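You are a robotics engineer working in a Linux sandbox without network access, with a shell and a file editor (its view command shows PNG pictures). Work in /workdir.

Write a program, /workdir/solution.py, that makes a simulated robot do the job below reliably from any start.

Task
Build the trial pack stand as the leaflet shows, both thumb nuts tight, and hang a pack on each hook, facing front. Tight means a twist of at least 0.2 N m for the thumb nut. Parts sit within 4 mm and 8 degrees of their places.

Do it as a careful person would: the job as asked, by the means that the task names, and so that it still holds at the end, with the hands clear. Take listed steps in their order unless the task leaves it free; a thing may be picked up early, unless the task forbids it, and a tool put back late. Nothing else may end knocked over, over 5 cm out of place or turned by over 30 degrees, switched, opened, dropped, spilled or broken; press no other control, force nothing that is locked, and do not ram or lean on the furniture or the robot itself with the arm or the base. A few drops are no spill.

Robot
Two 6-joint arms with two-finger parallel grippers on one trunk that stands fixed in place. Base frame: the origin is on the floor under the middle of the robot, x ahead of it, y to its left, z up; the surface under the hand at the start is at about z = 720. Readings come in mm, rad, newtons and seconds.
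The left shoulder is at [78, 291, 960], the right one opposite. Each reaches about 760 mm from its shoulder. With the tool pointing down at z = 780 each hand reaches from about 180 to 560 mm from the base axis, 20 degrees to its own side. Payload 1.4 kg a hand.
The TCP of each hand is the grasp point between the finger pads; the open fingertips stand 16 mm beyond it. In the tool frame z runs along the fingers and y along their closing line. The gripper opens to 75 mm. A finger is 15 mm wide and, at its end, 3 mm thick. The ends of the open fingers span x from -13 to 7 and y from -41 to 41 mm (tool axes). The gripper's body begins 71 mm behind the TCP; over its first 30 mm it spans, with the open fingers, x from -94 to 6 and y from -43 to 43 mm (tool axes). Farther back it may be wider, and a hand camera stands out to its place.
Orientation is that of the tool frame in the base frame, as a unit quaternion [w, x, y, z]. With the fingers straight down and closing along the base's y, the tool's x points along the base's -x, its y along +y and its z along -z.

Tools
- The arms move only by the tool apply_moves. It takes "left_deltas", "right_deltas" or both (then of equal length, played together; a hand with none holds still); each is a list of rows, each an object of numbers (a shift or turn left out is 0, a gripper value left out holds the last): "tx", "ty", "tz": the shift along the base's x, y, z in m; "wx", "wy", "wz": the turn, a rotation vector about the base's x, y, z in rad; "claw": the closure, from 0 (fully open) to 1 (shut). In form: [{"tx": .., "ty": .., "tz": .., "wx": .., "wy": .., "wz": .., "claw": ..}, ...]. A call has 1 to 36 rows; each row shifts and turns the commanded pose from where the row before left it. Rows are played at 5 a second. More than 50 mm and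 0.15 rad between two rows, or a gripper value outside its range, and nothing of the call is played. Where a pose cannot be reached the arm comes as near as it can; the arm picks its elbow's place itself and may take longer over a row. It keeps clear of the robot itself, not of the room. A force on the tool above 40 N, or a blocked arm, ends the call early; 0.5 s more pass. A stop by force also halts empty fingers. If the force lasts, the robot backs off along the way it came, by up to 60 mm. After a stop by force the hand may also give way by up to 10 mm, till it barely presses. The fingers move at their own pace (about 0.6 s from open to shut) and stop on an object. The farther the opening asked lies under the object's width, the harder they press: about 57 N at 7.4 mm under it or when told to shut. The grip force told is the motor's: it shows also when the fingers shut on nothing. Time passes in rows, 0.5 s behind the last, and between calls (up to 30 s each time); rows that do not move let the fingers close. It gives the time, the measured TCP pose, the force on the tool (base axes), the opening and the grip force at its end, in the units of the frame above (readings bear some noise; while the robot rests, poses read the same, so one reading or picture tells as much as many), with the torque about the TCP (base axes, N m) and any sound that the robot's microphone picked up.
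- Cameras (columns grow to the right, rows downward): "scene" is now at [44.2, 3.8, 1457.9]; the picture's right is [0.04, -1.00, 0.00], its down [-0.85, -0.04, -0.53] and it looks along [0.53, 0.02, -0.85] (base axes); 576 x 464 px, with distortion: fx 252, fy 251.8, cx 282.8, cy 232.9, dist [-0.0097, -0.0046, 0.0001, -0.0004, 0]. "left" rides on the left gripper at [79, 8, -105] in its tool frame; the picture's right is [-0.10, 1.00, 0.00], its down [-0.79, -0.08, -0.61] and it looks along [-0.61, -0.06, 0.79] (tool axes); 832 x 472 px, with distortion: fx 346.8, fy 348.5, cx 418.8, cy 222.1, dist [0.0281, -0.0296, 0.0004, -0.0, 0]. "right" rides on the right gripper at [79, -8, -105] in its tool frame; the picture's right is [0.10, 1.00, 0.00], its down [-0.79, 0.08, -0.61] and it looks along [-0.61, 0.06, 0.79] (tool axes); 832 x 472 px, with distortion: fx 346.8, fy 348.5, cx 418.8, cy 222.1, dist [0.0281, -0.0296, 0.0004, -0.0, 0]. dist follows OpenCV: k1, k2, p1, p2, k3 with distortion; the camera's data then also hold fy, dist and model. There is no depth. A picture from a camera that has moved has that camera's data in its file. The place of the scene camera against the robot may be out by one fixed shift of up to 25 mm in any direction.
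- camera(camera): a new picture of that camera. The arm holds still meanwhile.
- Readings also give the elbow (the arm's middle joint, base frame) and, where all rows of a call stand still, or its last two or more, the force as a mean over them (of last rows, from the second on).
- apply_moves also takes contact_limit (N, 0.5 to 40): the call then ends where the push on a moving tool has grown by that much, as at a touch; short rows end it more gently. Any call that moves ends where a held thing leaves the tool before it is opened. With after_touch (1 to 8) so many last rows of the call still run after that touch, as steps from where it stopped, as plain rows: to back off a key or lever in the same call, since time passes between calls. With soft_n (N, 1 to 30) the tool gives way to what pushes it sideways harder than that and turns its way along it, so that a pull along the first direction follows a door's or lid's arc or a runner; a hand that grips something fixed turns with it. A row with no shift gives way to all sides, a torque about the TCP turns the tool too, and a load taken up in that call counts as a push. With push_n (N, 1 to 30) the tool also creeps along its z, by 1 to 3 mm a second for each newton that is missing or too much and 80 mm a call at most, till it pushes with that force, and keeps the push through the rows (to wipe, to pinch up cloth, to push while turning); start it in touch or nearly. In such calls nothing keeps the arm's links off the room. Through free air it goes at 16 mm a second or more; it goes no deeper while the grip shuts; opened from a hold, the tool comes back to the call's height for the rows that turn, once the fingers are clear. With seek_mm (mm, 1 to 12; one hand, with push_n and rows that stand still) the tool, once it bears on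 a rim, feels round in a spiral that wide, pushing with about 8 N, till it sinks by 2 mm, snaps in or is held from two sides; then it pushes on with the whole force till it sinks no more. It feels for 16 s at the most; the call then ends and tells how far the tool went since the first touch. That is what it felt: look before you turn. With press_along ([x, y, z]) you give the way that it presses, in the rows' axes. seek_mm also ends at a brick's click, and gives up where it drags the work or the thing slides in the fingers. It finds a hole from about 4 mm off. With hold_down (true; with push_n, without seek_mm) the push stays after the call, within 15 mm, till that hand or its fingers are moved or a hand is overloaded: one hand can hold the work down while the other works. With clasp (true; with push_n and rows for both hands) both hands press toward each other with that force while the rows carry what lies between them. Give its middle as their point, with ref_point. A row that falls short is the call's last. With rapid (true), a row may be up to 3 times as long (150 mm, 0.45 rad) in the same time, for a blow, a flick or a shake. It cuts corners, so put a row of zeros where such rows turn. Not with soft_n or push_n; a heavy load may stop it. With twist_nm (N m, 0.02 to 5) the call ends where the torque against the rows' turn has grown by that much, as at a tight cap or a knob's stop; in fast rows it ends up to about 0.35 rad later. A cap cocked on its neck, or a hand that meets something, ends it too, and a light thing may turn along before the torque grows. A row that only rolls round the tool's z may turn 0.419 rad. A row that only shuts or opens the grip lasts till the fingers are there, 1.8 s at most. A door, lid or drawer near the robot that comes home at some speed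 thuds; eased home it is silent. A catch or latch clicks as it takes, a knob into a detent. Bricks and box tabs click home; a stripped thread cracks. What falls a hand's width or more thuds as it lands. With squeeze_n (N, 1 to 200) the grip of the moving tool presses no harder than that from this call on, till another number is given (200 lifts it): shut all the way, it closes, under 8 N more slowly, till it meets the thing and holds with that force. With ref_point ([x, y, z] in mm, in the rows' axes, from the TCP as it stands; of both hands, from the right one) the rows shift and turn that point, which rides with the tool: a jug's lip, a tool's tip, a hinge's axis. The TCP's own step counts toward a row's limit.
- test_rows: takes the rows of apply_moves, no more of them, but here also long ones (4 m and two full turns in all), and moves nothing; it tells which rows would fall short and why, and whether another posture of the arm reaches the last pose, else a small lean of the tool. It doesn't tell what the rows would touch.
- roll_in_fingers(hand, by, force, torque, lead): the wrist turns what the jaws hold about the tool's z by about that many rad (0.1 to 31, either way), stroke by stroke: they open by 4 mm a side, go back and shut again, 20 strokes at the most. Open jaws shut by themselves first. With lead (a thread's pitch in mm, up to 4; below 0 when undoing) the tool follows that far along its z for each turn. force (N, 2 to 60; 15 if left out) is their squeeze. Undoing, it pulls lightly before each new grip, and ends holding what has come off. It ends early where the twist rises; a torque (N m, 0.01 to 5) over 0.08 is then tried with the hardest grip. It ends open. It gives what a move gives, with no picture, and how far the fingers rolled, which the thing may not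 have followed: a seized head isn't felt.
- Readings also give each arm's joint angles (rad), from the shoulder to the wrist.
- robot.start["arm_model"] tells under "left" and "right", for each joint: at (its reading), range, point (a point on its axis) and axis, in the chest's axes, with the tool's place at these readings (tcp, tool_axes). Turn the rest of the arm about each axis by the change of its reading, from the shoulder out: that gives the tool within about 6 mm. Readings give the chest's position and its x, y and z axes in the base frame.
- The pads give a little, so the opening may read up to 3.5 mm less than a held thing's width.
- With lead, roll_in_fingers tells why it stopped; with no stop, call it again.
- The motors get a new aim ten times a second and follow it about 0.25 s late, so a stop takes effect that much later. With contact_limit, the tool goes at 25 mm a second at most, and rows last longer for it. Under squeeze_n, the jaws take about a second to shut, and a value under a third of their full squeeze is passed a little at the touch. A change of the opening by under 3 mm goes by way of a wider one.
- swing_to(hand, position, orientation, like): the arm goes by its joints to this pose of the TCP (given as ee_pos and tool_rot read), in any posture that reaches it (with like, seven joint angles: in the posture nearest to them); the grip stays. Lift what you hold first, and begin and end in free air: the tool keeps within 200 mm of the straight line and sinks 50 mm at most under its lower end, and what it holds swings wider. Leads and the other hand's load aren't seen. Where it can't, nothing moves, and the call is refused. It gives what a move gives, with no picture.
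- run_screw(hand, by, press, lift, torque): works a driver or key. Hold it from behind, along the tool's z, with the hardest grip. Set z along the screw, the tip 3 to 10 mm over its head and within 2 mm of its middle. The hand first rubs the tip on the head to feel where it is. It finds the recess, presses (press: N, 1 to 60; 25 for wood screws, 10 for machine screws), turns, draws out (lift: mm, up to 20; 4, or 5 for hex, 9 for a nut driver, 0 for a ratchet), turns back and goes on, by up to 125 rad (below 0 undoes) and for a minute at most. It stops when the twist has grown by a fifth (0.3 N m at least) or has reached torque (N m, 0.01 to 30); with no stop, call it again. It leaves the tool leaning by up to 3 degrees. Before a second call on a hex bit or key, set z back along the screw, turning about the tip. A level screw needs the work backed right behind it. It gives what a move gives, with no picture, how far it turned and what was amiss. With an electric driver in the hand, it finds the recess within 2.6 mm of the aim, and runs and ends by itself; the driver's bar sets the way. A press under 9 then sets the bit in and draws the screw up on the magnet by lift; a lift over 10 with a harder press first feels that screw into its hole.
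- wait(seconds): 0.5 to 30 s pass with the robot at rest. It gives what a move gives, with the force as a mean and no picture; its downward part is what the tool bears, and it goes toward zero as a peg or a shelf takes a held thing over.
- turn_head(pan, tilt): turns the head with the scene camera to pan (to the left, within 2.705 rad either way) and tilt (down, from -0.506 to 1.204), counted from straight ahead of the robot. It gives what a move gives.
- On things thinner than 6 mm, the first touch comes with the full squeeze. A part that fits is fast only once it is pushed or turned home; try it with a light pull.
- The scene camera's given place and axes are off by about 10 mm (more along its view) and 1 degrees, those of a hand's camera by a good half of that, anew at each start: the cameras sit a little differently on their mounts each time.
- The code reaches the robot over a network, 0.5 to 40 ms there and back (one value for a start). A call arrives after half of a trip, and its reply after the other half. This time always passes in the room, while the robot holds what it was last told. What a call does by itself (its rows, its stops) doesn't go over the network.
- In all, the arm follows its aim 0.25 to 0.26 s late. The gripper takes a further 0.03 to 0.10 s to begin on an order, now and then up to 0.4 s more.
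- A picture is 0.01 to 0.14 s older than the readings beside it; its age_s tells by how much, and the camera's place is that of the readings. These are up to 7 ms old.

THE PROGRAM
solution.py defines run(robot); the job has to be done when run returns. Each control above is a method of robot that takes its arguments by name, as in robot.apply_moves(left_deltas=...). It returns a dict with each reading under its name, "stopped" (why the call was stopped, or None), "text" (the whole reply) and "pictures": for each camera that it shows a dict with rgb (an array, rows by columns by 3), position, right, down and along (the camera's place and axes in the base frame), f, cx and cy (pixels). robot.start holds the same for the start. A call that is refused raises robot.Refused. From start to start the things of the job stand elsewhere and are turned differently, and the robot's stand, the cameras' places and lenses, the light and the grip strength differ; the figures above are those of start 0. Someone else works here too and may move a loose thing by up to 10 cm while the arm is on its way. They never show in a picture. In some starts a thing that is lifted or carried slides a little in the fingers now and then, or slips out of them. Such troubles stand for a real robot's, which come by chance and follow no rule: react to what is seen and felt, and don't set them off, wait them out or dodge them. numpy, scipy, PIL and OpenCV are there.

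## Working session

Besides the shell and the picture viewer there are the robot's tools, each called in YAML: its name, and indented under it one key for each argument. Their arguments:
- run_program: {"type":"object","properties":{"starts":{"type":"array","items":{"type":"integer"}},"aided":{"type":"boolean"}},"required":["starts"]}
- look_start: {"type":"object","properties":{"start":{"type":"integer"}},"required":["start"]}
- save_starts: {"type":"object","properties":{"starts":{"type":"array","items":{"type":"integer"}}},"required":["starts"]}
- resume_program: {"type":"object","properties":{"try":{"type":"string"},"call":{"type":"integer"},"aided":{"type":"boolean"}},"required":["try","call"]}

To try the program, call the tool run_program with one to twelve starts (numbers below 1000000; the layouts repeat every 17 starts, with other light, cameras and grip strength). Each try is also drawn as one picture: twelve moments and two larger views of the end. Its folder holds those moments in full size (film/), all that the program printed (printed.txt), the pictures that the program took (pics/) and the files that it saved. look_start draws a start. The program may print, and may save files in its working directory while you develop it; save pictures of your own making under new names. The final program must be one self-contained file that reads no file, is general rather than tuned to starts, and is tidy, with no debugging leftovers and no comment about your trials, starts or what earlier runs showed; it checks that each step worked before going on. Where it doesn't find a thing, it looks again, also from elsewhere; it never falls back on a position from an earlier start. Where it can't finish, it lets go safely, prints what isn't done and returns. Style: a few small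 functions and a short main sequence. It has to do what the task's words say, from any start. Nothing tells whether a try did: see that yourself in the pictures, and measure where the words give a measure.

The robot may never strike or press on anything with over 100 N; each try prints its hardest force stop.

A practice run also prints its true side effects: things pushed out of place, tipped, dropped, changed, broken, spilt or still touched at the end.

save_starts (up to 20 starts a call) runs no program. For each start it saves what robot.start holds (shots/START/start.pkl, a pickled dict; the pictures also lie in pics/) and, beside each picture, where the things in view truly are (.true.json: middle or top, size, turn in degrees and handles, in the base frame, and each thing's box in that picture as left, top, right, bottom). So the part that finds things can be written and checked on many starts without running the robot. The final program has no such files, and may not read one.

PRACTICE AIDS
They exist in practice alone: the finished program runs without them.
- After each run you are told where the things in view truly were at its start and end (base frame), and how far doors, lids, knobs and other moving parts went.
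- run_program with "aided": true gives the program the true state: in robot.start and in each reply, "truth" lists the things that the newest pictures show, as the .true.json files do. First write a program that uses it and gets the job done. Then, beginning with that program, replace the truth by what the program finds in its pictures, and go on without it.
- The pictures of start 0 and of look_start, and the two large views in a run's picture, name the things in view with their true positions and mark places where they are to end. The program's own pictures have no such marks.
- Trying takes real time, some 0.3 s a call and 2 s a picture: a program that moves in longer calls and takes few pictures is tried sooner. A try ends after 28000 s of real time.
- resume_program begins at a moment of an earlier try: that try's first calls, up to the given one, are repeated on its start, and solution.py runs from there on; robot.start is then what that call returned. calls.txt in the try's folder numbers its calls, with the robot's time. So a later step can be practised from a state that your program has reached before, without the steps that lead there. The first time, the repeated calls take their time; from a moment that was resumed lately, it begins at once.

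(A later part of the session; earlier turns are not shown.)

```bash
cd /workdir/dev; cat src/c_vision.py src/d_belief.py
```

```text
# ---------------------------------------------------------------- pictures

class View:
    """A picture with its lens. Points are given in the camera's frame."""

    def __init__(self, picture, camera):
        self.camera = camera
        self.focal = np.array([picture['f'], picture.get('fy', picture['f'])])
        self.centre = np.array([picture['cx'], picture['cy']])
        self.lens = np.array(picture.get('dist', np.zeros(5)), float)
        left, _, right = np.linalg.svd(np.c_[picture['right'], picture['down'], picture['along']])
        self.told = shift(*picture['position'])
        self.told[:3, :3] = left @ right
        image = cv2.GaussianBlur(picture['rgb'].astype(np.float32), (0, 0), 0.7)
        self.size = np.array(image.shape[1::-1])
        pixels = image[::4, ::4].reshape(-1, 3)
        greys = pixels[pixels.min(1) > 0.7 * pixels.max(1)]
        bright = greys[np.argsort(greys.sum(1))[int(0.8 * len(greys)):int(0.97 * len(greys))]]
        self.image = image * (200 / np.median(bright, 0))

    def project(self, points):
        flat = points[..., :2] / np.maximum(points[..., 2:], 1)
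        x, y = flat[..., 0], flat[..., 1]
        square_radius = np.minimum(x * x + y * y, 2.2)
        k1, k2, p1, p2 = self.lens[:4]
        scale = 1 + square_radius * (k1 + k2 * square_radius) + 2 * p1 * y + 2 * p2 * x
        bent = np.stack([x * scale + p2 * square_radius, y * scale + p1 * square_radius], -1)
        return bent * self.focal + self.centre

    def inside(self, points):
        pixels = self.project(points)
        return (points[..., 2] > 20) & (pixels > 4).all(-1) & (pixels < self.size - 5).all(-1)

    def across(self, points, along):
        """The pixels of edge points and the directions across their edges."""
        pixels = self.project(points)
        return pixels, unit(self.project(points + 0.1 * along) - pixels)[..., ::-1] * [-1, 1]

    def lookup(self, layer, pixels):
        pixels = np.clip(pixels.round(), 0, self.size - 1).astype(int)
        return layer[pixels[..., 1], pixels[..., 0]]

    @lru_cache(2)
    def colours(self):
        """For each pixel and each of COLOURS whether it has that colour."""
        hue, strength, value = cv2.split(cv2.cvtColor(self.image, cv2.COLOR_RGB2HSV))
        vivid = (strength > 0.28) & (value > 30)
        hats = [cv2.morphologyEx(value, kind, np.ones((11, 11))) for kind in (cv2.MORPH_TOPHAT, cv2.MORPH_BLACKHAT)]
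        thin = cv2.dilate(np.maximum(*hats), np.ones((7, 7))) > 28
        return np.dstack([vivid & ((hue < 15) | (hue > 335)), vivid & (hue >= 15) & (hue < 50),
                          vivid & (hue > 85) & (hue < 175), vivid & (strength > 0.36) & (hue > 195) & (hue < 255),
                          (strength < 0.3) & (value < 110), (strength < 0.22) & (value > 75), thin])

    @lru_cache(4)
    def edges(self, blur):
        """Edge strength with twice the edge's direction as a complex number, smeared over some pixels."""
        dx, dy = (cv2.Sobel(self.image, cv2.CV_32F, *order) / 4 for order in ((1, 0), (0, 1)))
        tensor = ((dx + 1j * dy) ** 2).mean(2)
        tensor /= np.abs(tensor) + 14 ** 2
        parts = [cv2.GaussianBlur(part, (0, 0), blur) for part in (tensor.real, tensor.imag)]
        return (parts[0] + 1j * parts[1]) * max(1, 0.8 * blur)

    def nearest_edges(self, pixels, normals, reach, contrast):
        """For each pixel the offset along its normal to the likeliest edge, and that edge's strength."""
        offsets = np.arange(-int(reach) - 2, int(reach) + 3)
        grid = (pixels[:, None, None] + offsets[:, None, None] * normals[:, None, None]
                + np.array([-2, -1, 0, 1, 2])[:, None] * (normals[:, ::-1] * [1, -1])[:, None, None])
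        samples = cv2.remap(self.image, grid.reshape(len(pixels), -1, 2).astype(np.float32), None,
                            cv2.INTER_LINEAR, borderMode=cv2.BORDER_REPLICATE)
        profile = samples.reshape(grid.shape[:3] + (3,)).mean(2)
        slope = norm(profile[:, 2:] - profile[:, :-2], axis=2) / np.sqrt(3)
        middle, light = slope[:, 1:-1], np.minimum(1, (profile[:, 2:-2].mean(2) + 15) / 150)
        strength = (middle > slope[:, :-2]) * (middle >= slope[:, 2:]) * middle ** 2 / (middle ** 2 + light * contrast ** 2)
        best = (strength * np.exp(-(offsets[2:-2] / reach) ** 2)).argmax(1)
        rows = np.arange(len(best))
        before, peak, after = slope[rows, best], slope[rows, best + 1], slope[rows, best + 2]
        fine = np.clip(0.5 * (before - after) / np.minimum(before - 2 * peak + after, -1e-6), -0.5, 0.5)
        return offsets[2:-2][best] + fine, strength[rows, best]

    def visible(self, shape, pose, screens):
        """The edge points and spots of a shape that are in the picture and not behind any screen."""
        chosen = []
        for indices, points in zip(shape.facing(inv(pose)[:3, 3]), (shape.points, shape.spots)):
            points = apply(pose, points[indices])
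            keep = self.inside(points)
            for other, back, grown in screens:
                keep[keep] = ~other.hides(back[:3, 3], apply(back, points[keep]), grown)
            chosen.append(indices[keep])
        return chosen


class Fit:
    """The pose of a shape in a camera's frame, drawn onto the picture's edges from a first guess."""

    def __init__(self, view, shape, expected, cov, chosen, pose, reaches):
        self.view, self.shape, self.chosen, self.pose = view, shape, chosen, pose
        prior = inv(cov)
        for reach in reaches:
            self.improve(prior, untwist(inv(expected) @ self.pose), reach)
        offset = untwist(inv(expected) @ self.pose)
        self.surprise = offset @ prior @ offset
        self.merit = (self.score + self.key_score) / 2 - 0.004 * self.surprise

    def rates(self):
        """Pixels, normals and how far each edge point moves along its normal with the pose."""
        local = self.shape.points[self.chosen]
        points = apply(self.pose, local)
        pixels, normals = self.view.across(points, self.shape.along[self.chosen] @ self.pose[:3, :3].T)
        pull = normals * self.view.focal / points[:, 2:]
        pull = np.c_[pull, -(pull * points[:, :2]).sum(1) / points[:, 2]] @ self.pose[:3, :3]
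        return pixels, normals, np.c_[pull, np.cross(local, pull)]

    def improve(self, prior, offset, reach):
        pixels, normals, rates = self.rates()
        wanted, strength = self.view.nearest_edges(pixels, normals, reach, self.shape.contrast)
        alone = uncrowded(pixels, normals) if reach < 5 else np.ones(len(pixels))
        step = np.zeros(6)
        for width in np.maximum(0.6, 0.5 * reach * 0.75 ** np.arange(6)):
            miss = rates @ step - wanted
            weights = alone * np.maximum(0, strength - 0.15) / (1 + (miss / width) ** 2) ** 2 / max(1.3, 2 * width) ** 2
            self.information, self.slope = rates.T @ (rates * weights[:, None]), rates.T @ (weights * miss)
            change = -solve(self.information + prior, self.slope + prior @ (offset + step))
            step += change
        self.slope += self.information @ change
        self.pose = self.pose @ twist(step)
        matches = strength * np.exp(-0.4 * (rates @ step - wanted) ** 2)
        leverage = (rates * solve(rates.T @ rates + prior, rates.T).T).sum(1)
        self.score, self.key_score = np.average(matches, weights=alone), np.average(matches, weights=alone * leverage)
        pulls = alone[:, None] * unit(rates[:, :3]) ** 2
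        self.support = (matches @ pulls + 1) / (pulls.sum(0) + 2)


def uncrowded(pixels, normals):
    """Low weights for edges so close to a parallel one that the picture blurs them into one."""
    apart = pixels[None] - pixels[:, None]
    across = np.abs((apart * normals[:, None]).sum(2))
    crowded = (across > 0.8) & (across < 3.5) & ((apart ** 2).sum(2) < 50) & (np.abs(normals @ normals.T) > 0.97)
    return np.where(crowded.any(1), 0.2, 1.0)


def best_fit(view, shape, expected, cov, screens):
    """The best of several fits begun within the uncertainty, or None if too little is in view."""
    chosen = view.visible(shape, expected, screens)[0]
    if len(chosen) < 14:
        return None
    fit = Fit(view, shape, expected, cov, chosen[::1 + len(chosen) // 120], expected, [2])
    rates = fit.rates()[2]
    doubt = np.sqrt(np.percentile(((rates @ cov) * rates).sum(1), 95))
    reaches = [reach for reach in (24, 13, 7, 4, 2.5) if reach < 2.5 * doubt + 4.1]
    for start in [np.zeros(6), *CHANCE.multivariate_normal(np.zeros(6), 1.5 * cov, int(min(60, 3 * doubt)))]:
        other = Fit(view, shape, expected, cov, fit.chosen, expected @ twist(start), reaches[CHANCE.integers(2) * (doubt > 4):])
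        fit = max(fit, other, key=lambda candidate: candidate.merit)
        if fit.merit > 0.8 and len(chosen) > 60 and shape.radius > 100:
            break
    chosen = view.visible(shape, fit.pose, screens)[0]
    return Fit(view, shape, expected, cov, chosen, fit.pose, [3, 2, 2]) if len(chosen) >= 14 else None


def search_tile(view, back, shape, places, rest, screens):
    """Scores a shape resting at these places at every yaw; gives the best pose for each place."""
    centre = places.mean(0)
    blur = float(np.clip(round(3.5 * view.focal[0] / norm(apply(back, centre))), 1.5, 6))
    offsets = ((places - centre) @ back[:3, :3].T)[:, None]
    yaws = np.arange(0, 360, 5 if shape.radius > 70 else 10 if shape.radius > 25 else 360)
    scores = np.ones((len(yaws), len(places)))
    for yaw, score in zip(yaws, scores):
        pose = back @ shift(*centre) @ rz(yaw) @ rest
        edges, spots = shape.facing(inv(pose)[:3, 3], 90)
        if len(spots):
            pixels = view.project(apply(pose, shape.spots[spots]) + offsets)
            votes = view.lookup(view.colours(), pixels)[:, np.arange(len(spots)), shape.colours[spots]]
            score *= share(votes, view.lookup(screens, pixels))
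            score *= score > 0.5
        if score.any():
            points = apply(pose, shape.points[edges])
            normals = view.across(points, shape.along[edges] @ pose[:3, :3].T)[1] @ [1, -1j]
            pixels = view.project(points + offsets[score > 0])
            votes = np.clip((view.lookup(view.edges(blur), pixels) * normals ** 2).real, -0.2, 0.7) / 0.7
            score[score > 0] *= share(votes, view.lookup(screens, pixels))
    return [(column.max(), shift(*place) @ rz(yaws[column.argmax()]) @ rest)
            for place, column in zip(places, scores.T) if column.max() > 0.2]


def share(votes, unseen):
    """The mean vote of each row; what cannot be seen counts as a weak vote."""
    return np.where(unseen, 0.35, votes).mean(1)


# ---------------------------------------------------------------- what is known

class Frame:
    """A pose against a parent frame, with six entries in the filter."""
    gain = np.eye(6)

    def __init__(self, parent, local):
        self.parent, self.local = parent, local

    def correct(self, change):
        self.local = self.local @ twist(change)


class Belief:
    """A Kalman filter over a tree of frames."""

    def __init__(self):
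        self.frames, self.slots, self.cov = {}, {}, np.zeros((0, 0))

    def add(self, name, frame, cov):
        if name not in self.slots:
            self.slots[name] = slice(len(self.cov), len(self.cov) + len(cov))
            self.cov = np.pad(self.cov, (0, len(cov)))
        slot, self.frames[name] = self.slots[name], frame
        self.cov[slot], self.cov[:, slot] = 0, 0
        self.cov[slot, slot] = cov

    def pose(self, name):
        return EYE if name is None else self.pose(self.frames[name].parent) @ self.frames[name].local

    def put(self, name, parent, pose, cov, about=None):
        """Forgets a frame and sets it anew at a pose in the room; cov holds in the frame about."""
        self.add(name, Frame(parent, inv(self.pose(parent)) @ pose), np.zeros((6, 6)))
        self.loosen(name, cov, about)

    def loosen(self, name, cov, about=None):
        pose, slot = self.pose(name), self.slots[name]
        carry = adjoint(inv(pose) @ (shift(*pose[:3, 3]) if about is None else about))
        self.cov[slot, slot] += carry @ cov @ carry.T

    def swap(self, name, twin):
        """Turns a part's frame into another that fits the part just as well."""
        slot, carry = self.slots[name], adjoint(inv(twin))
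        self.frames[name].local = self.frames[name].local @ twin
        self.cov[slot] = carry @ self.cov[slot]
        self.cov[:, slot] = self.cov[:, slot] @ carry.T

    def fade(self, name, kept, cov):
        """Lets a frame that is a passing error drift back toward none."""
        frame, slot = self.frames[name], self.slots[name]
        frame.local = twist(kept * untwist(frame.local))
        self.cov[slot] *= kept
        self.cov[:, slot] *= kept
        self.cov[slot, slot] += (1 - kept ** 2) * cov

    def rates(self, name, seen_from):
        """How a frame moves against another one, in its own axes, with each entry of the filter."""
        rates, back = np.zeros((6, len(self.cov))), inv(self.pose(name))
        for link, sign in ((name, 1), (seen_from, -1)):
            while link is not None:
                rates[:, self.slots[link]] += sign * adjoint(back @ self.pose(link)) @ self.frames[link].gain
                link = self.frames[link].parent
        return rates

    def relative(self, name, seen_from):
        rates = self.rates(name, seen_from)
        return inv(self.pose(seen_from)) @ self.pose(name), rates @ self.cov @ rates.T

    def absorb(self, name, camera, fit, noise):
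        """Takes in a fit whose pose bears some noise beyond that of its edges."""
        damping = inv(np.eye(6) + fit.information @ noise)
        information, slope = damping @ fit.information, damping @ fit.slope
        total = np.zeros(len(self.cov))
        for _ in range(3):
            rates = self.rates(name, camera)
            miss = untwist(inv(self.pose(camera) @ fit.pose) @ self.pose(name)) - rates @ total
            gain = self.cov @ rates.T @ inv(np.eye(6) + information @ rates @ self.cov @ rates.T)
            change = -gain @ (slope + information @ miss) - total
            total += change
            for link, frame in self.frames.items():
                frame.correct(change[self.slots[link]])
        self.cov = self.cov - gain @ information @ rates @ self.cov
        self.cov = (self.cov + self.cov.T) / 2


# ---------------------------------------------------------------- the arms' geometry

LINKS, ELBOW_BEND, WRIST_TO_TCP = np.array([264, 252.2, 74]), 0.2402, np.array([44, 0, 166.3])
LOWEST = np.array([-2.5, -1.53, 0.44, -1.535, -1.53, -2.059])
HIGHEST = np.array([2.5, 2.05, 3.05, 1.535, 1.53, 2.059])
# Balls that fill an arm: the link (3 is the tool), the middle in its frame and the radius.
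BALLS = np.array([(0, 0, 0, 130, 45), (0, 0, 0, 264, 55), (1, -55, 0, 30, 75), (1, -30, 0, 100, 40), (1, -20, 0, 170, 38),
                  (1, 0, 0, 250, 51), (2, 0, 0, 20, 42), (2, -66, 0, 69, 35), (3, -45, 0, -155, 33), (3, -44, 0, -90, 35),
                  (3, -83, 50, -65, 15), (3, -83, -50, -65, 15), (3, -15, 50, -22, 13), (3, -15, -50, -22, 13),
                  (3, 0, 45, 10, 10), (3, 0, -45, 10, 10), (3, 85, 0, -115, 15), (3, 30, 0, -100, 22)])


def link_slopes(angles):
    return np.cumsum(angles[1:4]) - [0, ELBOW_BEND, 0]


def forward(hand, angles):
    """The tool's pose for the angles: base, shoulder, elbow, wrist pitch, wrist yaw and roll."""
    slopes = link_slopes(angles)
    wrist = shift(20 + LINKS @ np.sin(slopes), 0, LINKS @ np.cos(slopes))
    return (shift(60, 300 * SIDE[hand], 960) @ rz(angles[0] / DEG) @ wrist @ ry(slopes[2] / DEG)
            @ rx(angles[4] / DEG) @ rz(angles[5] / DEG) @ shift(*WRIST_TO_TCP))


def inverse(hand, poses):
    """The angles for one pose or a stack of them; beyond the reach the elbow comes out straight."""
    rot = poses[..., :3, :3]
    wrist = poses[..., :3, 3] - rot @ WRIST_TO_TCP - [60, 300 * SIDE[hand], 960]
    azimuth = np.arctan2(wrist[..., 1], wrist[..., 0])
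    cos, sin = np.cos(azimuth)[..., None], np.sin(azimuth)[..., None]
    outward, sideways = cos * rot[..., 0, :] + sin * rot[..., 1, :], cos * rot[..., 1, :] - sin * rot[..., 0, :]
    pitch = np.arctan2(outward[..., 2], rot[..., 2, 2]) % (2 * np.pi)
    radius = np.hypot(wrist[..., 0], wrist[..., 1]) - 20 - LINKS[2] * np.sin(pitch)
    height = wrist[..., 2] - LINKS[2] * np.cos(pitch)
    elbow = np.arccos(np.clip((radius ** 2 + height ** 2 - LINKS[:2] @ LINKS[:2]) / (2 * LINKS[:2].prod()), -1, 1))
    shoulder = np.arctan2(radius, height) - np.arctan2(LINKS[1] * np.sin(elbow), LINKS[0] + LINKS[1] * np.cos(elbow))
    return np.stack([azimuth, shoulder, elbow + ELBOW_BEND, pitch - shoulder - elbow - ELBOW_BEND,
                     -np.arcsin(np.clip(sideways[..., 2], -1, 1)), np.arctan2(sideways[..., 0], sideways[..., 1])], -1)


def limbs(hand, angles):
    """The middles of the BALLS of an arm."""
    joint, frames = shift(60, 300 * SIDE[hand], 960) @ rz(angles[0] / DEG) @ shift(20), []
    for slope, length in zip(link_slopes(angles), LINKS):
        frames.append(joint @ ry(slope / DEG))
        joint = joint @ shift(length * np.sin(slope), 0, length * np.cos(slope))
    frames = np.array([*frames, forward(hand, angles)])[BALLS[:, 0]]
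    return (frames[:, :3, :3] @ BALLS[:, 1:4, None])[..., 0] + frames[:, :3, 3]


def leeway(angles):
    """How far, in rad, the nearest joint is from its limit."""
    return np.minimum(angles - LOWEST, HIGHEST - angles).min(-1)


def jacobian(hand, angles):
    """How the tool moves, in its own axes, with each joint."""
    back = inv(forward(hand, angles))
    return np.transpose([(back @ forward(hand, angles + 1e-5 * axis))[(0, 1, 2, 2, 0, 1), (3, 3, 3, 1, 2, 0)]
                         for axis in np.eye(6)]) / 1e-5


class Joints(Frame):
    """An arm's tool frame. Its errors are six offsets, the sag of four joints under the arm's weight and the
    error of the tool's position in the home posture."""
    PRIOR = np.diag([*np.array([0.8, 1, 1.5, 2, 2, 3, 0.15, 0.25, 0.5, 0.5]) * DEG, 3, 3, 3]) ** 2
    HOME = np.array([0, 13, 91, 75, 0, 0]) * DEG

    def __init__(self, hand, angles):
        self.hand, self.parent, self.angles = hand, None, angles
        self.errors = np.r_[np.zeros(7), np.array([0.1, 0.5, 0.3]) * DEG, 0, 0, 0]
        self.drift = np.eye(13)[10:] - forward(hand, self.HOME)[:3, :3] @ jacobian(hand, self.HOME)[:3] @ self.levers(self.HOME)
        self.correct(0)

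    @staticmethod
    def levers(angles):
        """How each of the errors turns each joint."""
        slopes = link_slopes(angles)
        hand = 0.59 * np.sin(slopes[2]) * np.cos(angles[4])
        loads = np.array([[6.7, 4, 0.73], [0, 4, 0.73], [0, 0, 0.73]]) @ np.sin(slopes) + hand - [6, 3, 0]
        sag = np.diag([0, *loads, 0.59 * np.cos(slopes[2]) * np.sin(angles[4]), 0])
        return np.c_[np.eye(6), sag[:, 1:5], np.zeros((6, 3))]

    def true_pose(self, angles):
        return shift(*self.drift @ self.errors) @ forward(self.hand, angles + self.levers(angles) @ self.errors)

    def correct(self, change):
        self.errors = self.errors + change
        self.local, levers = self.true_pose(self.angles), self.levers(self.angles)
        self.gain = jacobian(self.hand, self.angles + levers @ self.errors) @ levers
        self.gain[:3] += self.local[:3, :3].T @ self.drift

    def reading_for(self, poses):
        """The angles that are read when the tool truly is at these poses."""
        true = inverse(self.hand, shift(*-self.drift @ self.errors) @ poses)
        return true - (self.errors[:6] if true.ndim > 1 else self.levers(true) @ self.errors)
```

```bash
cd /workdir/dev; cat src/f_sight.py src/h_look.py
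```

```text
# ---------------------------------------------------------------- seeing the table

CELL = 5.0
GRID = np.stack(np.meshgrid(np.arange(150, 900, CELL), np.arange(-650, 650, CELL), [TABLE], indexing='ij'), -1)[:, :, 0]
SEEN, GOOD = 0.48, 0.62
TRAYS = {'base': PLATE, 'holder': 10.0}
SHIFTED, JOSTLED = spread(3, 3, 0.3, 0.2, 0.2, 3), spread(1.5, 1.5, 1.5, 2, 2, 2)


def opened(mask, cells):
    return cv2.morphologyEx(mask.astype(np.uint8), cv2.MORPH_OPEN, np.ones((cells, cells), np.uint8))


def depth_in(mask):
    """For each cell of a map how far it lies inside a mask."""
    return CELL * np.minimum(100, cv2.distanceTransform(mask.astype(np.uint8), cv2.DIST_L2, 5))


def window(name):
    """How far a pose that a search gives may be out."""
    return spread(3, 3, 3, *[5 if name in HOOKS else 1.5] * 2, 5 if KINDS[name].shape.radius < 70 else 2.5)


def around(point, radius):
    """A map that falls off from one at a point."""
    return np.exp(-((GRID[..., :2] - point[:2]) ** 2).sum(2) / radius ** 2)


def cells(points):
    return np.clip(((points[..., :2] - GRID[0, 0, :2]) / CELL).round().astype(np.int32), 0, np.array(GRID.shape[:2]) - 1)


def on_map(layer, points):
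    return layer[tuple(np.moveaxis(cells(points), -1, 0))]


class World(Belief):
    """The arms, the cameras and the parts as they are believed to be, and the room left between them."""

    def __init__(self):
        super().__init__()
        self.add('table', Frame(None, shift(0, 0, TABLE)), spread(0, 0, 1, 0, 0, 0))
        self.parts, self.openings = [], {}
        self.room = self.floor = np.full(GRID.shape[:2], 100.0)
        self.table = self.room > 0

    def place(self, name, parent, pose, cov, about=None):
        self.put(name, parent, pose, cov, about)
        self.parts = [part for part in KINDS if part in self.parts or part == name]

    def forget(self, name):
        self.parts = [part for part in self.parts if part != name]

    def family(self, name):
        """A part and all that rides on it."""
        return [name] + [kin for part in self.parts if self.frames[part].parent == name for kin in self.family(part)]

    def screens(self, view, skip):
        """What can stand between a camera and a part."""
        eye = self.pose(view.camera)
        things = [(KINDS[name].shape, self.pose(name), -0.2) for name in self.parts if name not in skip]
        things += [(gripper_shape(round(opening), view.camera != hand + ' camera'), self.pose(hand), 1.0)
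                   for hand, opening in self.openings.items()]
        return [(shape, inv(pose) @ eye, grown) for shape, pose, grown in things + [(DECK, EYE, -6.0)]]

    def model(self, name):
        return fingers_shape(round(self.openings[name], 1)) if name in SIDE else KINDS[name].shape

    def fitted(self, view, name, within=None):
        """The best fit of a part, or of a hand's fingers, and the noise that the picture's blur gives it."""
        shape, (expected, cov) = self.model(name), self.relative(name, view.camera)
        points = apply(expected, shape.points)
        middle = np.average(shape.points, 0, (view.inside(points) + 1e-6) / (points ** 2).sum(1)) * (name not in SIDE)
        ray = middle - inv(expected)[:3, 3]
        blur = (0.7 if view.camera == 'scene' else 0.35) * norm(ray) / view.focal[0]
        noise = spread(*[blur] * 3, *[0.1 + blur / min(shape.radius, 80) / DEG] * 3)
        noise[:3, :3] += np.outer(ray, ray) / 300 ** 2
        noise = adjoint(shift(*middle)) @ noise @ adjoint(shift(*middle)).T
        screens = [] if name in SIDE else self.screens(view, [name])
        fit = best_fit(view, shape, expected, noise + (cov if within is None else within), screens)
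        if fit and (fit.surprise > 30 or name != 'base' and self.painted(view, shape, fit.pose, screens) < 0.5):
            fit.score = 0.0
        if fit and name == 'base':
            fit.score = min(fit.score, 1.7 * fit.support[0])
        return fit, noise

    def observe(self, view, name, within=None):
        """Takes in a good fit. Gives its score, or None if the thing is not in view. If the fit is poor,
        it tries whether the part has shifted a little or the hand is not quite where it was thought to be."""
        fit, noise = self.fitted(view, name, within)
        if fit and fit.score < GOOD and within is None and name in self.parts:
            before = self.cov.copy()
            self.loosen(name, SHIFTED if self.frames[name].parent == 'table' else JOSTLED)
            self.loosen(self.frames[view.camera].parent or view.camera, spread(2, 2, 2, 0.4, 0.4, 0.4))
            wider = self.fitted(view, name)[0]
            if wider and wider.score > max(SEEN + 0.05, fit.score + 0.12):
                fit = wider
            else:
                self.cov = before
        if fit and fit.score >= SEEN:
            self.absorb(name, view.camera, fit, noise * (1 + (max(0, 0.72 - fit.score) / 0.07) ** 2))
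        return fit and fit.score

    def observe_all(self, view, names):
        """Observes parts, the plainest first; if they do not agree with that one, it begins with another."""
        extent = {name: KINDS[name].shape.lengths[view.visible(KINDS[name].shape, self.relative(name, view.camera)[0],
                                                               self.screens(view, [name]))[0]].sum() for name in names}
        names = sorted((name for name in names if extent[name] > 25), key=lambda name: -extent[name])
        before, trials = (self.frames, self.cov), [(-1, {}, self.frames, self.cov)]
        for lead in names[:3]:
            self.frames, self.cov = deepcopy(before)
            scores = {name: self.observe(view, name) for name in sorted(names, key=lambda name: name != lead)}
            trials.append((np.mean([0.6 if score is None else score for score in scores.values()]), scores, self.frames, self.cov))
            if trials[-1][0] > GOOD:
                break
        _, scores, self.frames, self.cov = max(trials, key=lambda trial: trial[0])
        return scores

    def adopt(self, view, name, pose):
        """Takes a part to lie about at a pose if the picture bears that out."""
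        self.place(name, 'table', pose, KINDS[name].lying)
        if (self.observe(view, name, window(name)) or 0) < SEEN:
            self.forget(name)
        return name in self.parts

    @staticmethod
    def painted(view, shape, pose, screens):
        """The share of a shape's lit spots that have their colour if it is at this pose in the camera's frame."""
        spots = view.visible(shape, pose, screens)[1]
        pixels = view.project(apply(pose, shape.spots[spots]))
        votes = view.lookup(view.colours(), pixels)[np.arange(len(spots)), shape.colours[spots]]
        lit = (shape.colours[spots] < COLOURS.index('dark')) & (view.lookup(view.image, pixels).max(1) > 32)
        return (votes[lit].sum() + 1) / (lit.sum() + 1)

    def silhouettes(self, view, screens, margin):
        mask = np.zeros(view.size[::-1], np.uint8)
        for shape, back, _ in screens:
            for solid in shape.hulls:
                points = apply(inv(back), solid)
                if (points[:, 2] > 20).sum() > 2:
                    outline = cv2.convexHull(view.project(points[points[:, 2] > 20]).round().astype(np.int32))
                    cv2.fillConvexPoly(mask, outline, 1)
        return cv2.dilate(mask, np.ones((2 * margin + 1,) * 2, np.uint8)) > 0

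    def trays(self, name):
        """The flat parts on which a part may lie."""
        return [part for part in self.parts if part in TRAYS and name not in TRAYS]

    def explained(self, view, name):
        """Where a picture shows other things than a part; of the trays only the edges and the print count."""
        mask = self.silhouettes(view, self.screens(view, self.family(name) + self.trays(name)), 1).astype(np.uint8)
        for part in self.trays(name):
            shape, pose = KINDS[part].shape, self.relative(part, view.camera)[0]
            edges, spots = view.visible(shape, pose, [])
            for points, reach in ((shape.points[edges], 3.3), (shape.spots[spots[shape.colours[spots] == COLOURS.index('red')]], 13)):
                for point in apply(pose, points):
                    cv2.circle(mask, view.project(point).round().astype(int), round(reach * view.focal[0] / point[2]), 1, -1)
        return mask > 0

    def in_range(self, view):
        """A map of the places that are near enough for a camera to make out a part."""
        return (norm(GRID - self.pose(view.camera)[:3, 3], axis=2) < 400) | (view.camera == 'scene')

    def in_sight(self, view, name):
        """A map of the places at which a picture would show a part."""
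        points = apply(inv(self.pose(view.camera)), GRID)
        return self.in_range(view) & view.inside(points) & ~view.lookup(self.explained(view, name), view.project(points))

    def odds(self, name, last=None):
        """A map of how likely a part is to lie at each place, given where it was last."""
        odds = self.table & (GRID[..., 0] > 170) & (GRID[..., 0] < 720) & (GRID[..., 1] > -450)
        if name in HOOKS + POSTS:
            odds &= (depth_in(1 - opened(self.floor == 0, 9)) > 20) | (GRID[..., 0] < 290)
        return odds * (1.0 if last is None else 0.1 + 0.9 * around(last, 150))

    def candidates(self, view, name, odds):
        """Poses at which the picture seems to show a part, each with a score, best first."""
        kind, back = KINDS[name], inv(self.pose(view.camera))
        screens, places = self.explained(view, name), GRID[(odds > 0) & self.in_range(view)]
        hints = view.colours()[..., COLOURS.index(kind.colour)] if kind.colour else np.abs(view.edges(1.5)) > 0.4
        hints = cv2.dilate((hints & ~screens).astype(np.uint8), np.ones((7, 7), np.uint8)) > 0
        for part in self.trays(name):
            on_it = (np.abs(apply(inv(self.pose(part)), places)[:, :2]) < KINDS[part].shape.high[:2]).all(1)
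            places = places + np.outer(on_it, [0, 0, TRAYS[part]])
        found = []
        for rest in kind.rests[:1] if view.camera == 'scene' and name in PACKS and name not in self.frames else kind.rests:
            middles = apply(back, places[:, None] + apply(rest, kind.shape.middle) * [[1], [1.8]])
            likely = places[(view.inside(middles) & view.lookup(hints, view.project(middles))).any(1)]
            tiles = (likely[:, :2] // 100) @ [1, 100]
            for tile in np.unique(tiles):
                found += search_tile(view, back, kind.shape, likely[tiles == tile], rest, screens)
        found, best = [(score * on_map(odds, pose[:3, 3]) ** 0.15, pose) for score, pose in found], []
        for score, pose in sorted(found, key=lambda entry: -entry[0])[:400]:
            if all(norm(untwist(inv(other) @ pose) * [1, 1, 1, 40, 40, 40]) > 14 for _, other in best):
                best.append((score, pose))
        return best[:8]

    def map_room(self, view):
        """Maps, from a scene picture, the table and how far each place on it is from things that are not parts."""
        pixels = view.project(apply(inv(self.pose(view.camera)), GRID))
        light = np.log(cv2.GaussianBlur(view.image.mean(2), (0, 0), 0.8) + 20)
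        slope = np.hypot(*np.gradient(light))
        pale = view.colours()[..., COLOURS.index('pale')]
        plain = pale & (slope < max(0.022, 4 * np.median(slope[pale])))
        own = self.silhouettes(view, self.screens(view, [])[:len(self.parts)], 7)
        free = opened(view.lookup(plain | own, pixels), 5)
        labels = cv2.connectedComponents(free, connectivity=4)[1]
        free = (labels == np.bincount(labels[(norm(GRID[..., :2] - [380, 0], axis=2) < 300) & (free > 0)]).argmax()).astype(np.uint8)
        table = cv2.fillConvexPoly(np.zeros_like(free), cv2.convexHull(cv2.findNonZero(free)), 1)
        clutter = opened(1 - opened(depth_in(table) * (1 - free) < 25, 9), 8) * (GRID[..., 0] > 260)
        self.table = depth_in(1 - table) < 40
        self.floor = depth_in(free)
        self.room = depth_in(1 - clutter) - depth_in(clutter)


# ---------------------------------------------------------------- looking for things


def alike(rays, sights):
    """A cost for lines of sight that are much like some earlier ones."""
    return sum(4 * np.maximum(0, rays @ sight - 0.6) for sight in sights)


class Eyes(Arms):
    """Takes pictures from where they tell the most, and finds the parts in them."""

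    def __init__(self, robot):
        super().__init__(robot)
        self.view = self.scene = None
        self.sure, self.faced, self.seen, self.missed = set(), set(), set(), set()

    def picture(self, camera):
        self.view = View(self.robot.camera(camera=camera)['pictures'][camera], camera + ' camera' * (camera in SIDE))
        return self.view

    def calibrate(self, hand):
        """Finds how a camera sits on its hand from the outline of the fingers."""
        view = self.picture(hand)
        self.add(view.camera, Frame(hand, inv(self.reading(hand)) @ view.told), spread(5, 5, 5, 0.6, 0.6, 0.6))
        for ahead in (330, 250, 420, 480, 290):
            fit, noise = self.fitted(view, hand)
            if fit and fit.score > 0.74:
                return self.absorb(hand, view.camera, fit, noise)
            self.travel(hand, aimed_at((ahead, 250 * SIDE[hand], 980), 0, 10))
            view = self.picture(hand)
        raise Setback('the fingers cannot be made out')

    def look(self, hand, only=KINDS):
        """Takes in a picture from a hand and gives the parts that it shows where they were expected."""
        view = self.picture(hand)
        away = {name: norm(apply(self.relative(name, view.camera)[0], KINDS[name].shape.middle)) for name in self.parts}
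        scores = self.observe_all(view, [name for name in away if name in only and away[name] < 400 + KINDS[name].shape.radius])
        self.seen = {name for name, score in scores.items() if (score or 0) >= SEEN}
        self.missed = {name for name, score in scores.items() if score is not None} - self.seen
        for name in self.seen:
            if scores[name] > GOOD - 0.04 and away[name] < 320 + KINDS[name].shape.radius:
                self.sure.add(name)
                if self.unread(name) and self.read_label(view, name):
                    self.faced.add(name)
        return self.seen

    def unread(self, name):
        return name in PACKS and name not in self.faced

    def read_label(self, view, name):
        """A pack's front bears its name at mid height, its back a bar code low down. Turns the model to match."""
        pose = self.relative(name, view.camera)[0]
        eye = inv(pose)[:3, 3]
        side = EYE if eye[1] < 0 else rz(180)
        points = apply(pose @ side, [(x, -10.1, z) for z in (17.5, 38.5) for x in range(-12, 13, 2)])
        hidden = any(shape.hides(back[:3, 3], apply(back, points), grown).any() for shape, back, grown in self.screens(view, [name]))
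        if hidden or abs(eye[1]) < 0.35 * norm(eye) or not view.inside(points).all():
            return False
        low, middle = view.lookup(view.image, view.project(points)).reshape(2, -1).mean(1)
        if max(low, middle) < 1.15 * min(low, middle):
            return False
        if (middle < low) != (eye[1] < 0):
            self.swap(name, rz(180))
        return True

    def viewpoints(self, hand, point, dislike, backs=(90, 150, 220), avoid=()):
        """Free poses from which a hand's camera sees a point. dislike rates the lines of sight; avoid lists
        poses that the other hand is going to take."""
        choices = np.array(list(product(range(-165, 180, 15), (-15, 0, 15, 30, 45, 60), backs)))
        tools = np.array([aimed_at(point, *choice) @ shift(0.42 * choice[2] - 35) for choice in choices])
        angles, eyes = self.joints(hand).reading_for(tools), (tools @ self.frames[hand + ' camera'].local)[:, :3, 3]
        costs = (dislike(unit(point - eyes)) + choices[:, 2] / 250 + 0.4 * self.strain(hand, tools) + 0.6 * angles[:, 4] ** 4
                 + norm((angles - self.joints(hand).angles) * JOINT_REACH, axis=1) / 1000 + self.whims(len(tools)))
        bodies, obstacles = self.bodies(hand, 75), self.obstacles(hand)
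        later = [(gripper_shape(round(self.openings[OTHER[hand]]) + 20), pose) for pose in avoid]
        others = [self.angles_for(OTHER[hand], pose) for pose in avoid]
        for index in np.argsort(costs)[:np.isfinite(costs).sum()]:
            ray = np.array([eyes[index], point + 28 * unit(eyes[index] - point)])
            if (not any(shape.hides(apply(inv(pose), ray[0]), apply(inv(pose), ray[1:]))[0] for shape, pose in obstacles)
                    and self.room_at(hand, angles[index], bodies, obstacles + later, others) > 20):
                yield tools[index]

    def peer(self, hand, point, dislike=lambda sights: 2 * abs(sights[:, 2] + 0.8), **options):
        """Looks at a point from the best viewpoint that can be got to. Gives what is seen, or None."""
        for tool in islice(self.viewpoints(hand, np.array(point, float), dislike, **options), 3):
            with suppress(Blocked):
                self.travel(hand, tool, 75)
                return self.look(hand)

    def free_hands(self, point):
        return [hand for hand in sorted(SIDE, key=lambda hand: -SIDE[hand] * point[1]) if not self.held(hand)]

    def come_close(self, name, sights):
        """Looks at a part from close by and unlike the earlier lines of sight, to which it adds. Gives what is seen, or None."""
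        shape, pose = KINDS[name].shape, self.pose(name)
        point, face = apply(pose, shape.middle), pose[:3, 1] * (name in PACKS)
        dislike = lambda rays: 2 * abs(rays[:, 2] + 0.75) - 3 * abs(rays @ face) + alike(rays, sights)
        for hand in self.free_hands(point):
            self.park(OTHER[hand])
            seen = self.peer(hand, point, dislike, backs=(150, 210) if shape.radius > 100 else (90, 150, 220))
            if seen is not None:
                sights.append(unit(point - self.pose(hand + ' camera')[:3, 3]))
                return seen

    def examine(self, name, sights=()):
        """Looks at a part closely, from several sides if need be. Tells whether it is there."""
        sights = list(sights)
        self.sure.discard(name)
        for attempt in range(3):
            seen = self.come_close(name, sights)
            if seen is None or name in self.sure and not self.unread(name) or name not in seen and attempt:
                break
        return name in self.sure

    def spot(self, view, name, odds=None):
        """Takes a part to be where a picture shows it best."""
        found = [(0, None)]
        self.forget(name)
        for score, pose in self.candidates(view, name, self.odds(name) if odds is None else odds):
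            self.place(name, 'table', pose, KINDS[name].lying)
            fit = self.fitted(view, name, window(name))[0]
            found += [(fit.score * np.sqrt(score), pose)] if fit and fit.score >= SEEN else []
        self.forget(name)
        return len(found) > 1 and self.adopt(view, name, max(found, key=lambda entry: entry[0])[1])

    def searches(self, name, odds, head_turn):
        """Pictures to search in: from the head, and from the hands wherever the odds are best and nobody has looked."""
        for turn_ in range(12):
            if turn_ == head_turn:
                self.park(*SIDE)
                views = [self.picture('scene')] * (0 if name in HOOKS else 2)
            else:
                point = GRID.reshape(-1, 3)[cv2.GaussianBlur(odds, (0, 0), 6).argmax()]
                odds = odds * (1 - 0.7 * around(point, 70))
                hand = self.free_hands(point)[0]
                self.park(OTHER[hand])
                views = [] if self.peer(hand, point, backs=(150, 200, 250)) is None else [self.view]
            for view in views:
                odds = odds * np.where(self.in_sight(view, name), 0.25, 1)
                yield view

    def locate(self, name):
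        """Finds a part that is not where it was thought to be, or has not been seen yet."""
        known = name in self.parts
        odds = self.odds(name, self.pose(name)[:3, 3] if known else None)
        self.forget(name)
        self.sure.discard(name)
        self.faced.discard(name)
        for view in self.searches(name, odds, head_turn=int(known)):
            if self.spot(view, name, odds):
                there, sights = around(apply(self.pose(name), KINDS[name].shape.middle), 30), []
                close = self.come_close(name, sights) is not None
                if close and (name in TRAYS or self.spot(self.view, name, 1.0 * (there > 0.1))) and self.examine(name, sights):
                    return
                odds = odds * (1 - 0.999 * (there > 0.5))
                self.forget(name)
        raise Setback(f'the {name} cannot be found')

    def find(self, name):
        """Makes sure that a part has been seen from close by."""
        if (name not in self.sure or self.unread(name)) and not (name in self.parts and self.examine(name)):
            self.locate(name)

    def survey(self):
        """Finds the parts from the head, then checks them, and with them the arms, from the hands."""
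        for hand in SIDE:
            self.calibrate(hand)
        self.park(*SIDE)
        self.read(self.robot.turn_head(pan=0.0, tilt=1.05))
        self.scene = self.picture('scene')
        self.put('scene', None, self.scene.told, spread(14, 14, 16, 1, 1, 1))
        self.spot(self.scene, 'base')
        if self.spot(self.scene, 'holder'):
            self.fill_holder()
        self.map_room(self.scene)
        for name in ['bar'] + NUTS + PACKS:
            self.spot(self.scene, name)
        for hand, yaw in product(SIDE, (20, 60)):
            self.park(OTHER[hand])
            sight = apply(rz(-yaw * SIDE[hand]), (0.65, 0, -0.75))
            self.peer(hand, self.pose('base')[:3, 3] if 'base' in self.parts else (450, 0, TABLE),
                      lambda rays: -8 * rays @ sight, backs=(150, 210))
        self.map_room(self.scene)

    def take_stock(self):
        """Has every part seen from close by, and gives each hand the nut on its own side."""
        self.find('holder')
        if POSTS[0] not in self.frames:
            self.fill_holder()
        for name in ['base'] + POSTS + HOOKS + ['bar'] + NUTS + PACKS:
            self.find(name)
        self.map_room(self.scene)
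        if self.pose(NUTS[0])[1, 3] < self.pose(NUTS[1])[1, 3]:
            for table in (self.frames, self.slots):
                table[NUTS[0]], table[NUTS[1]] = table[NUTS[1]], table[NUTS[0]]

    def fill_holder(self):
        for name, seat in IN_HOLDER.items():
            self.place(name, 'holder', self.pose('holder') @ seat, spread(1.5, 0.7, 0.4, 1, 1, 2))
```

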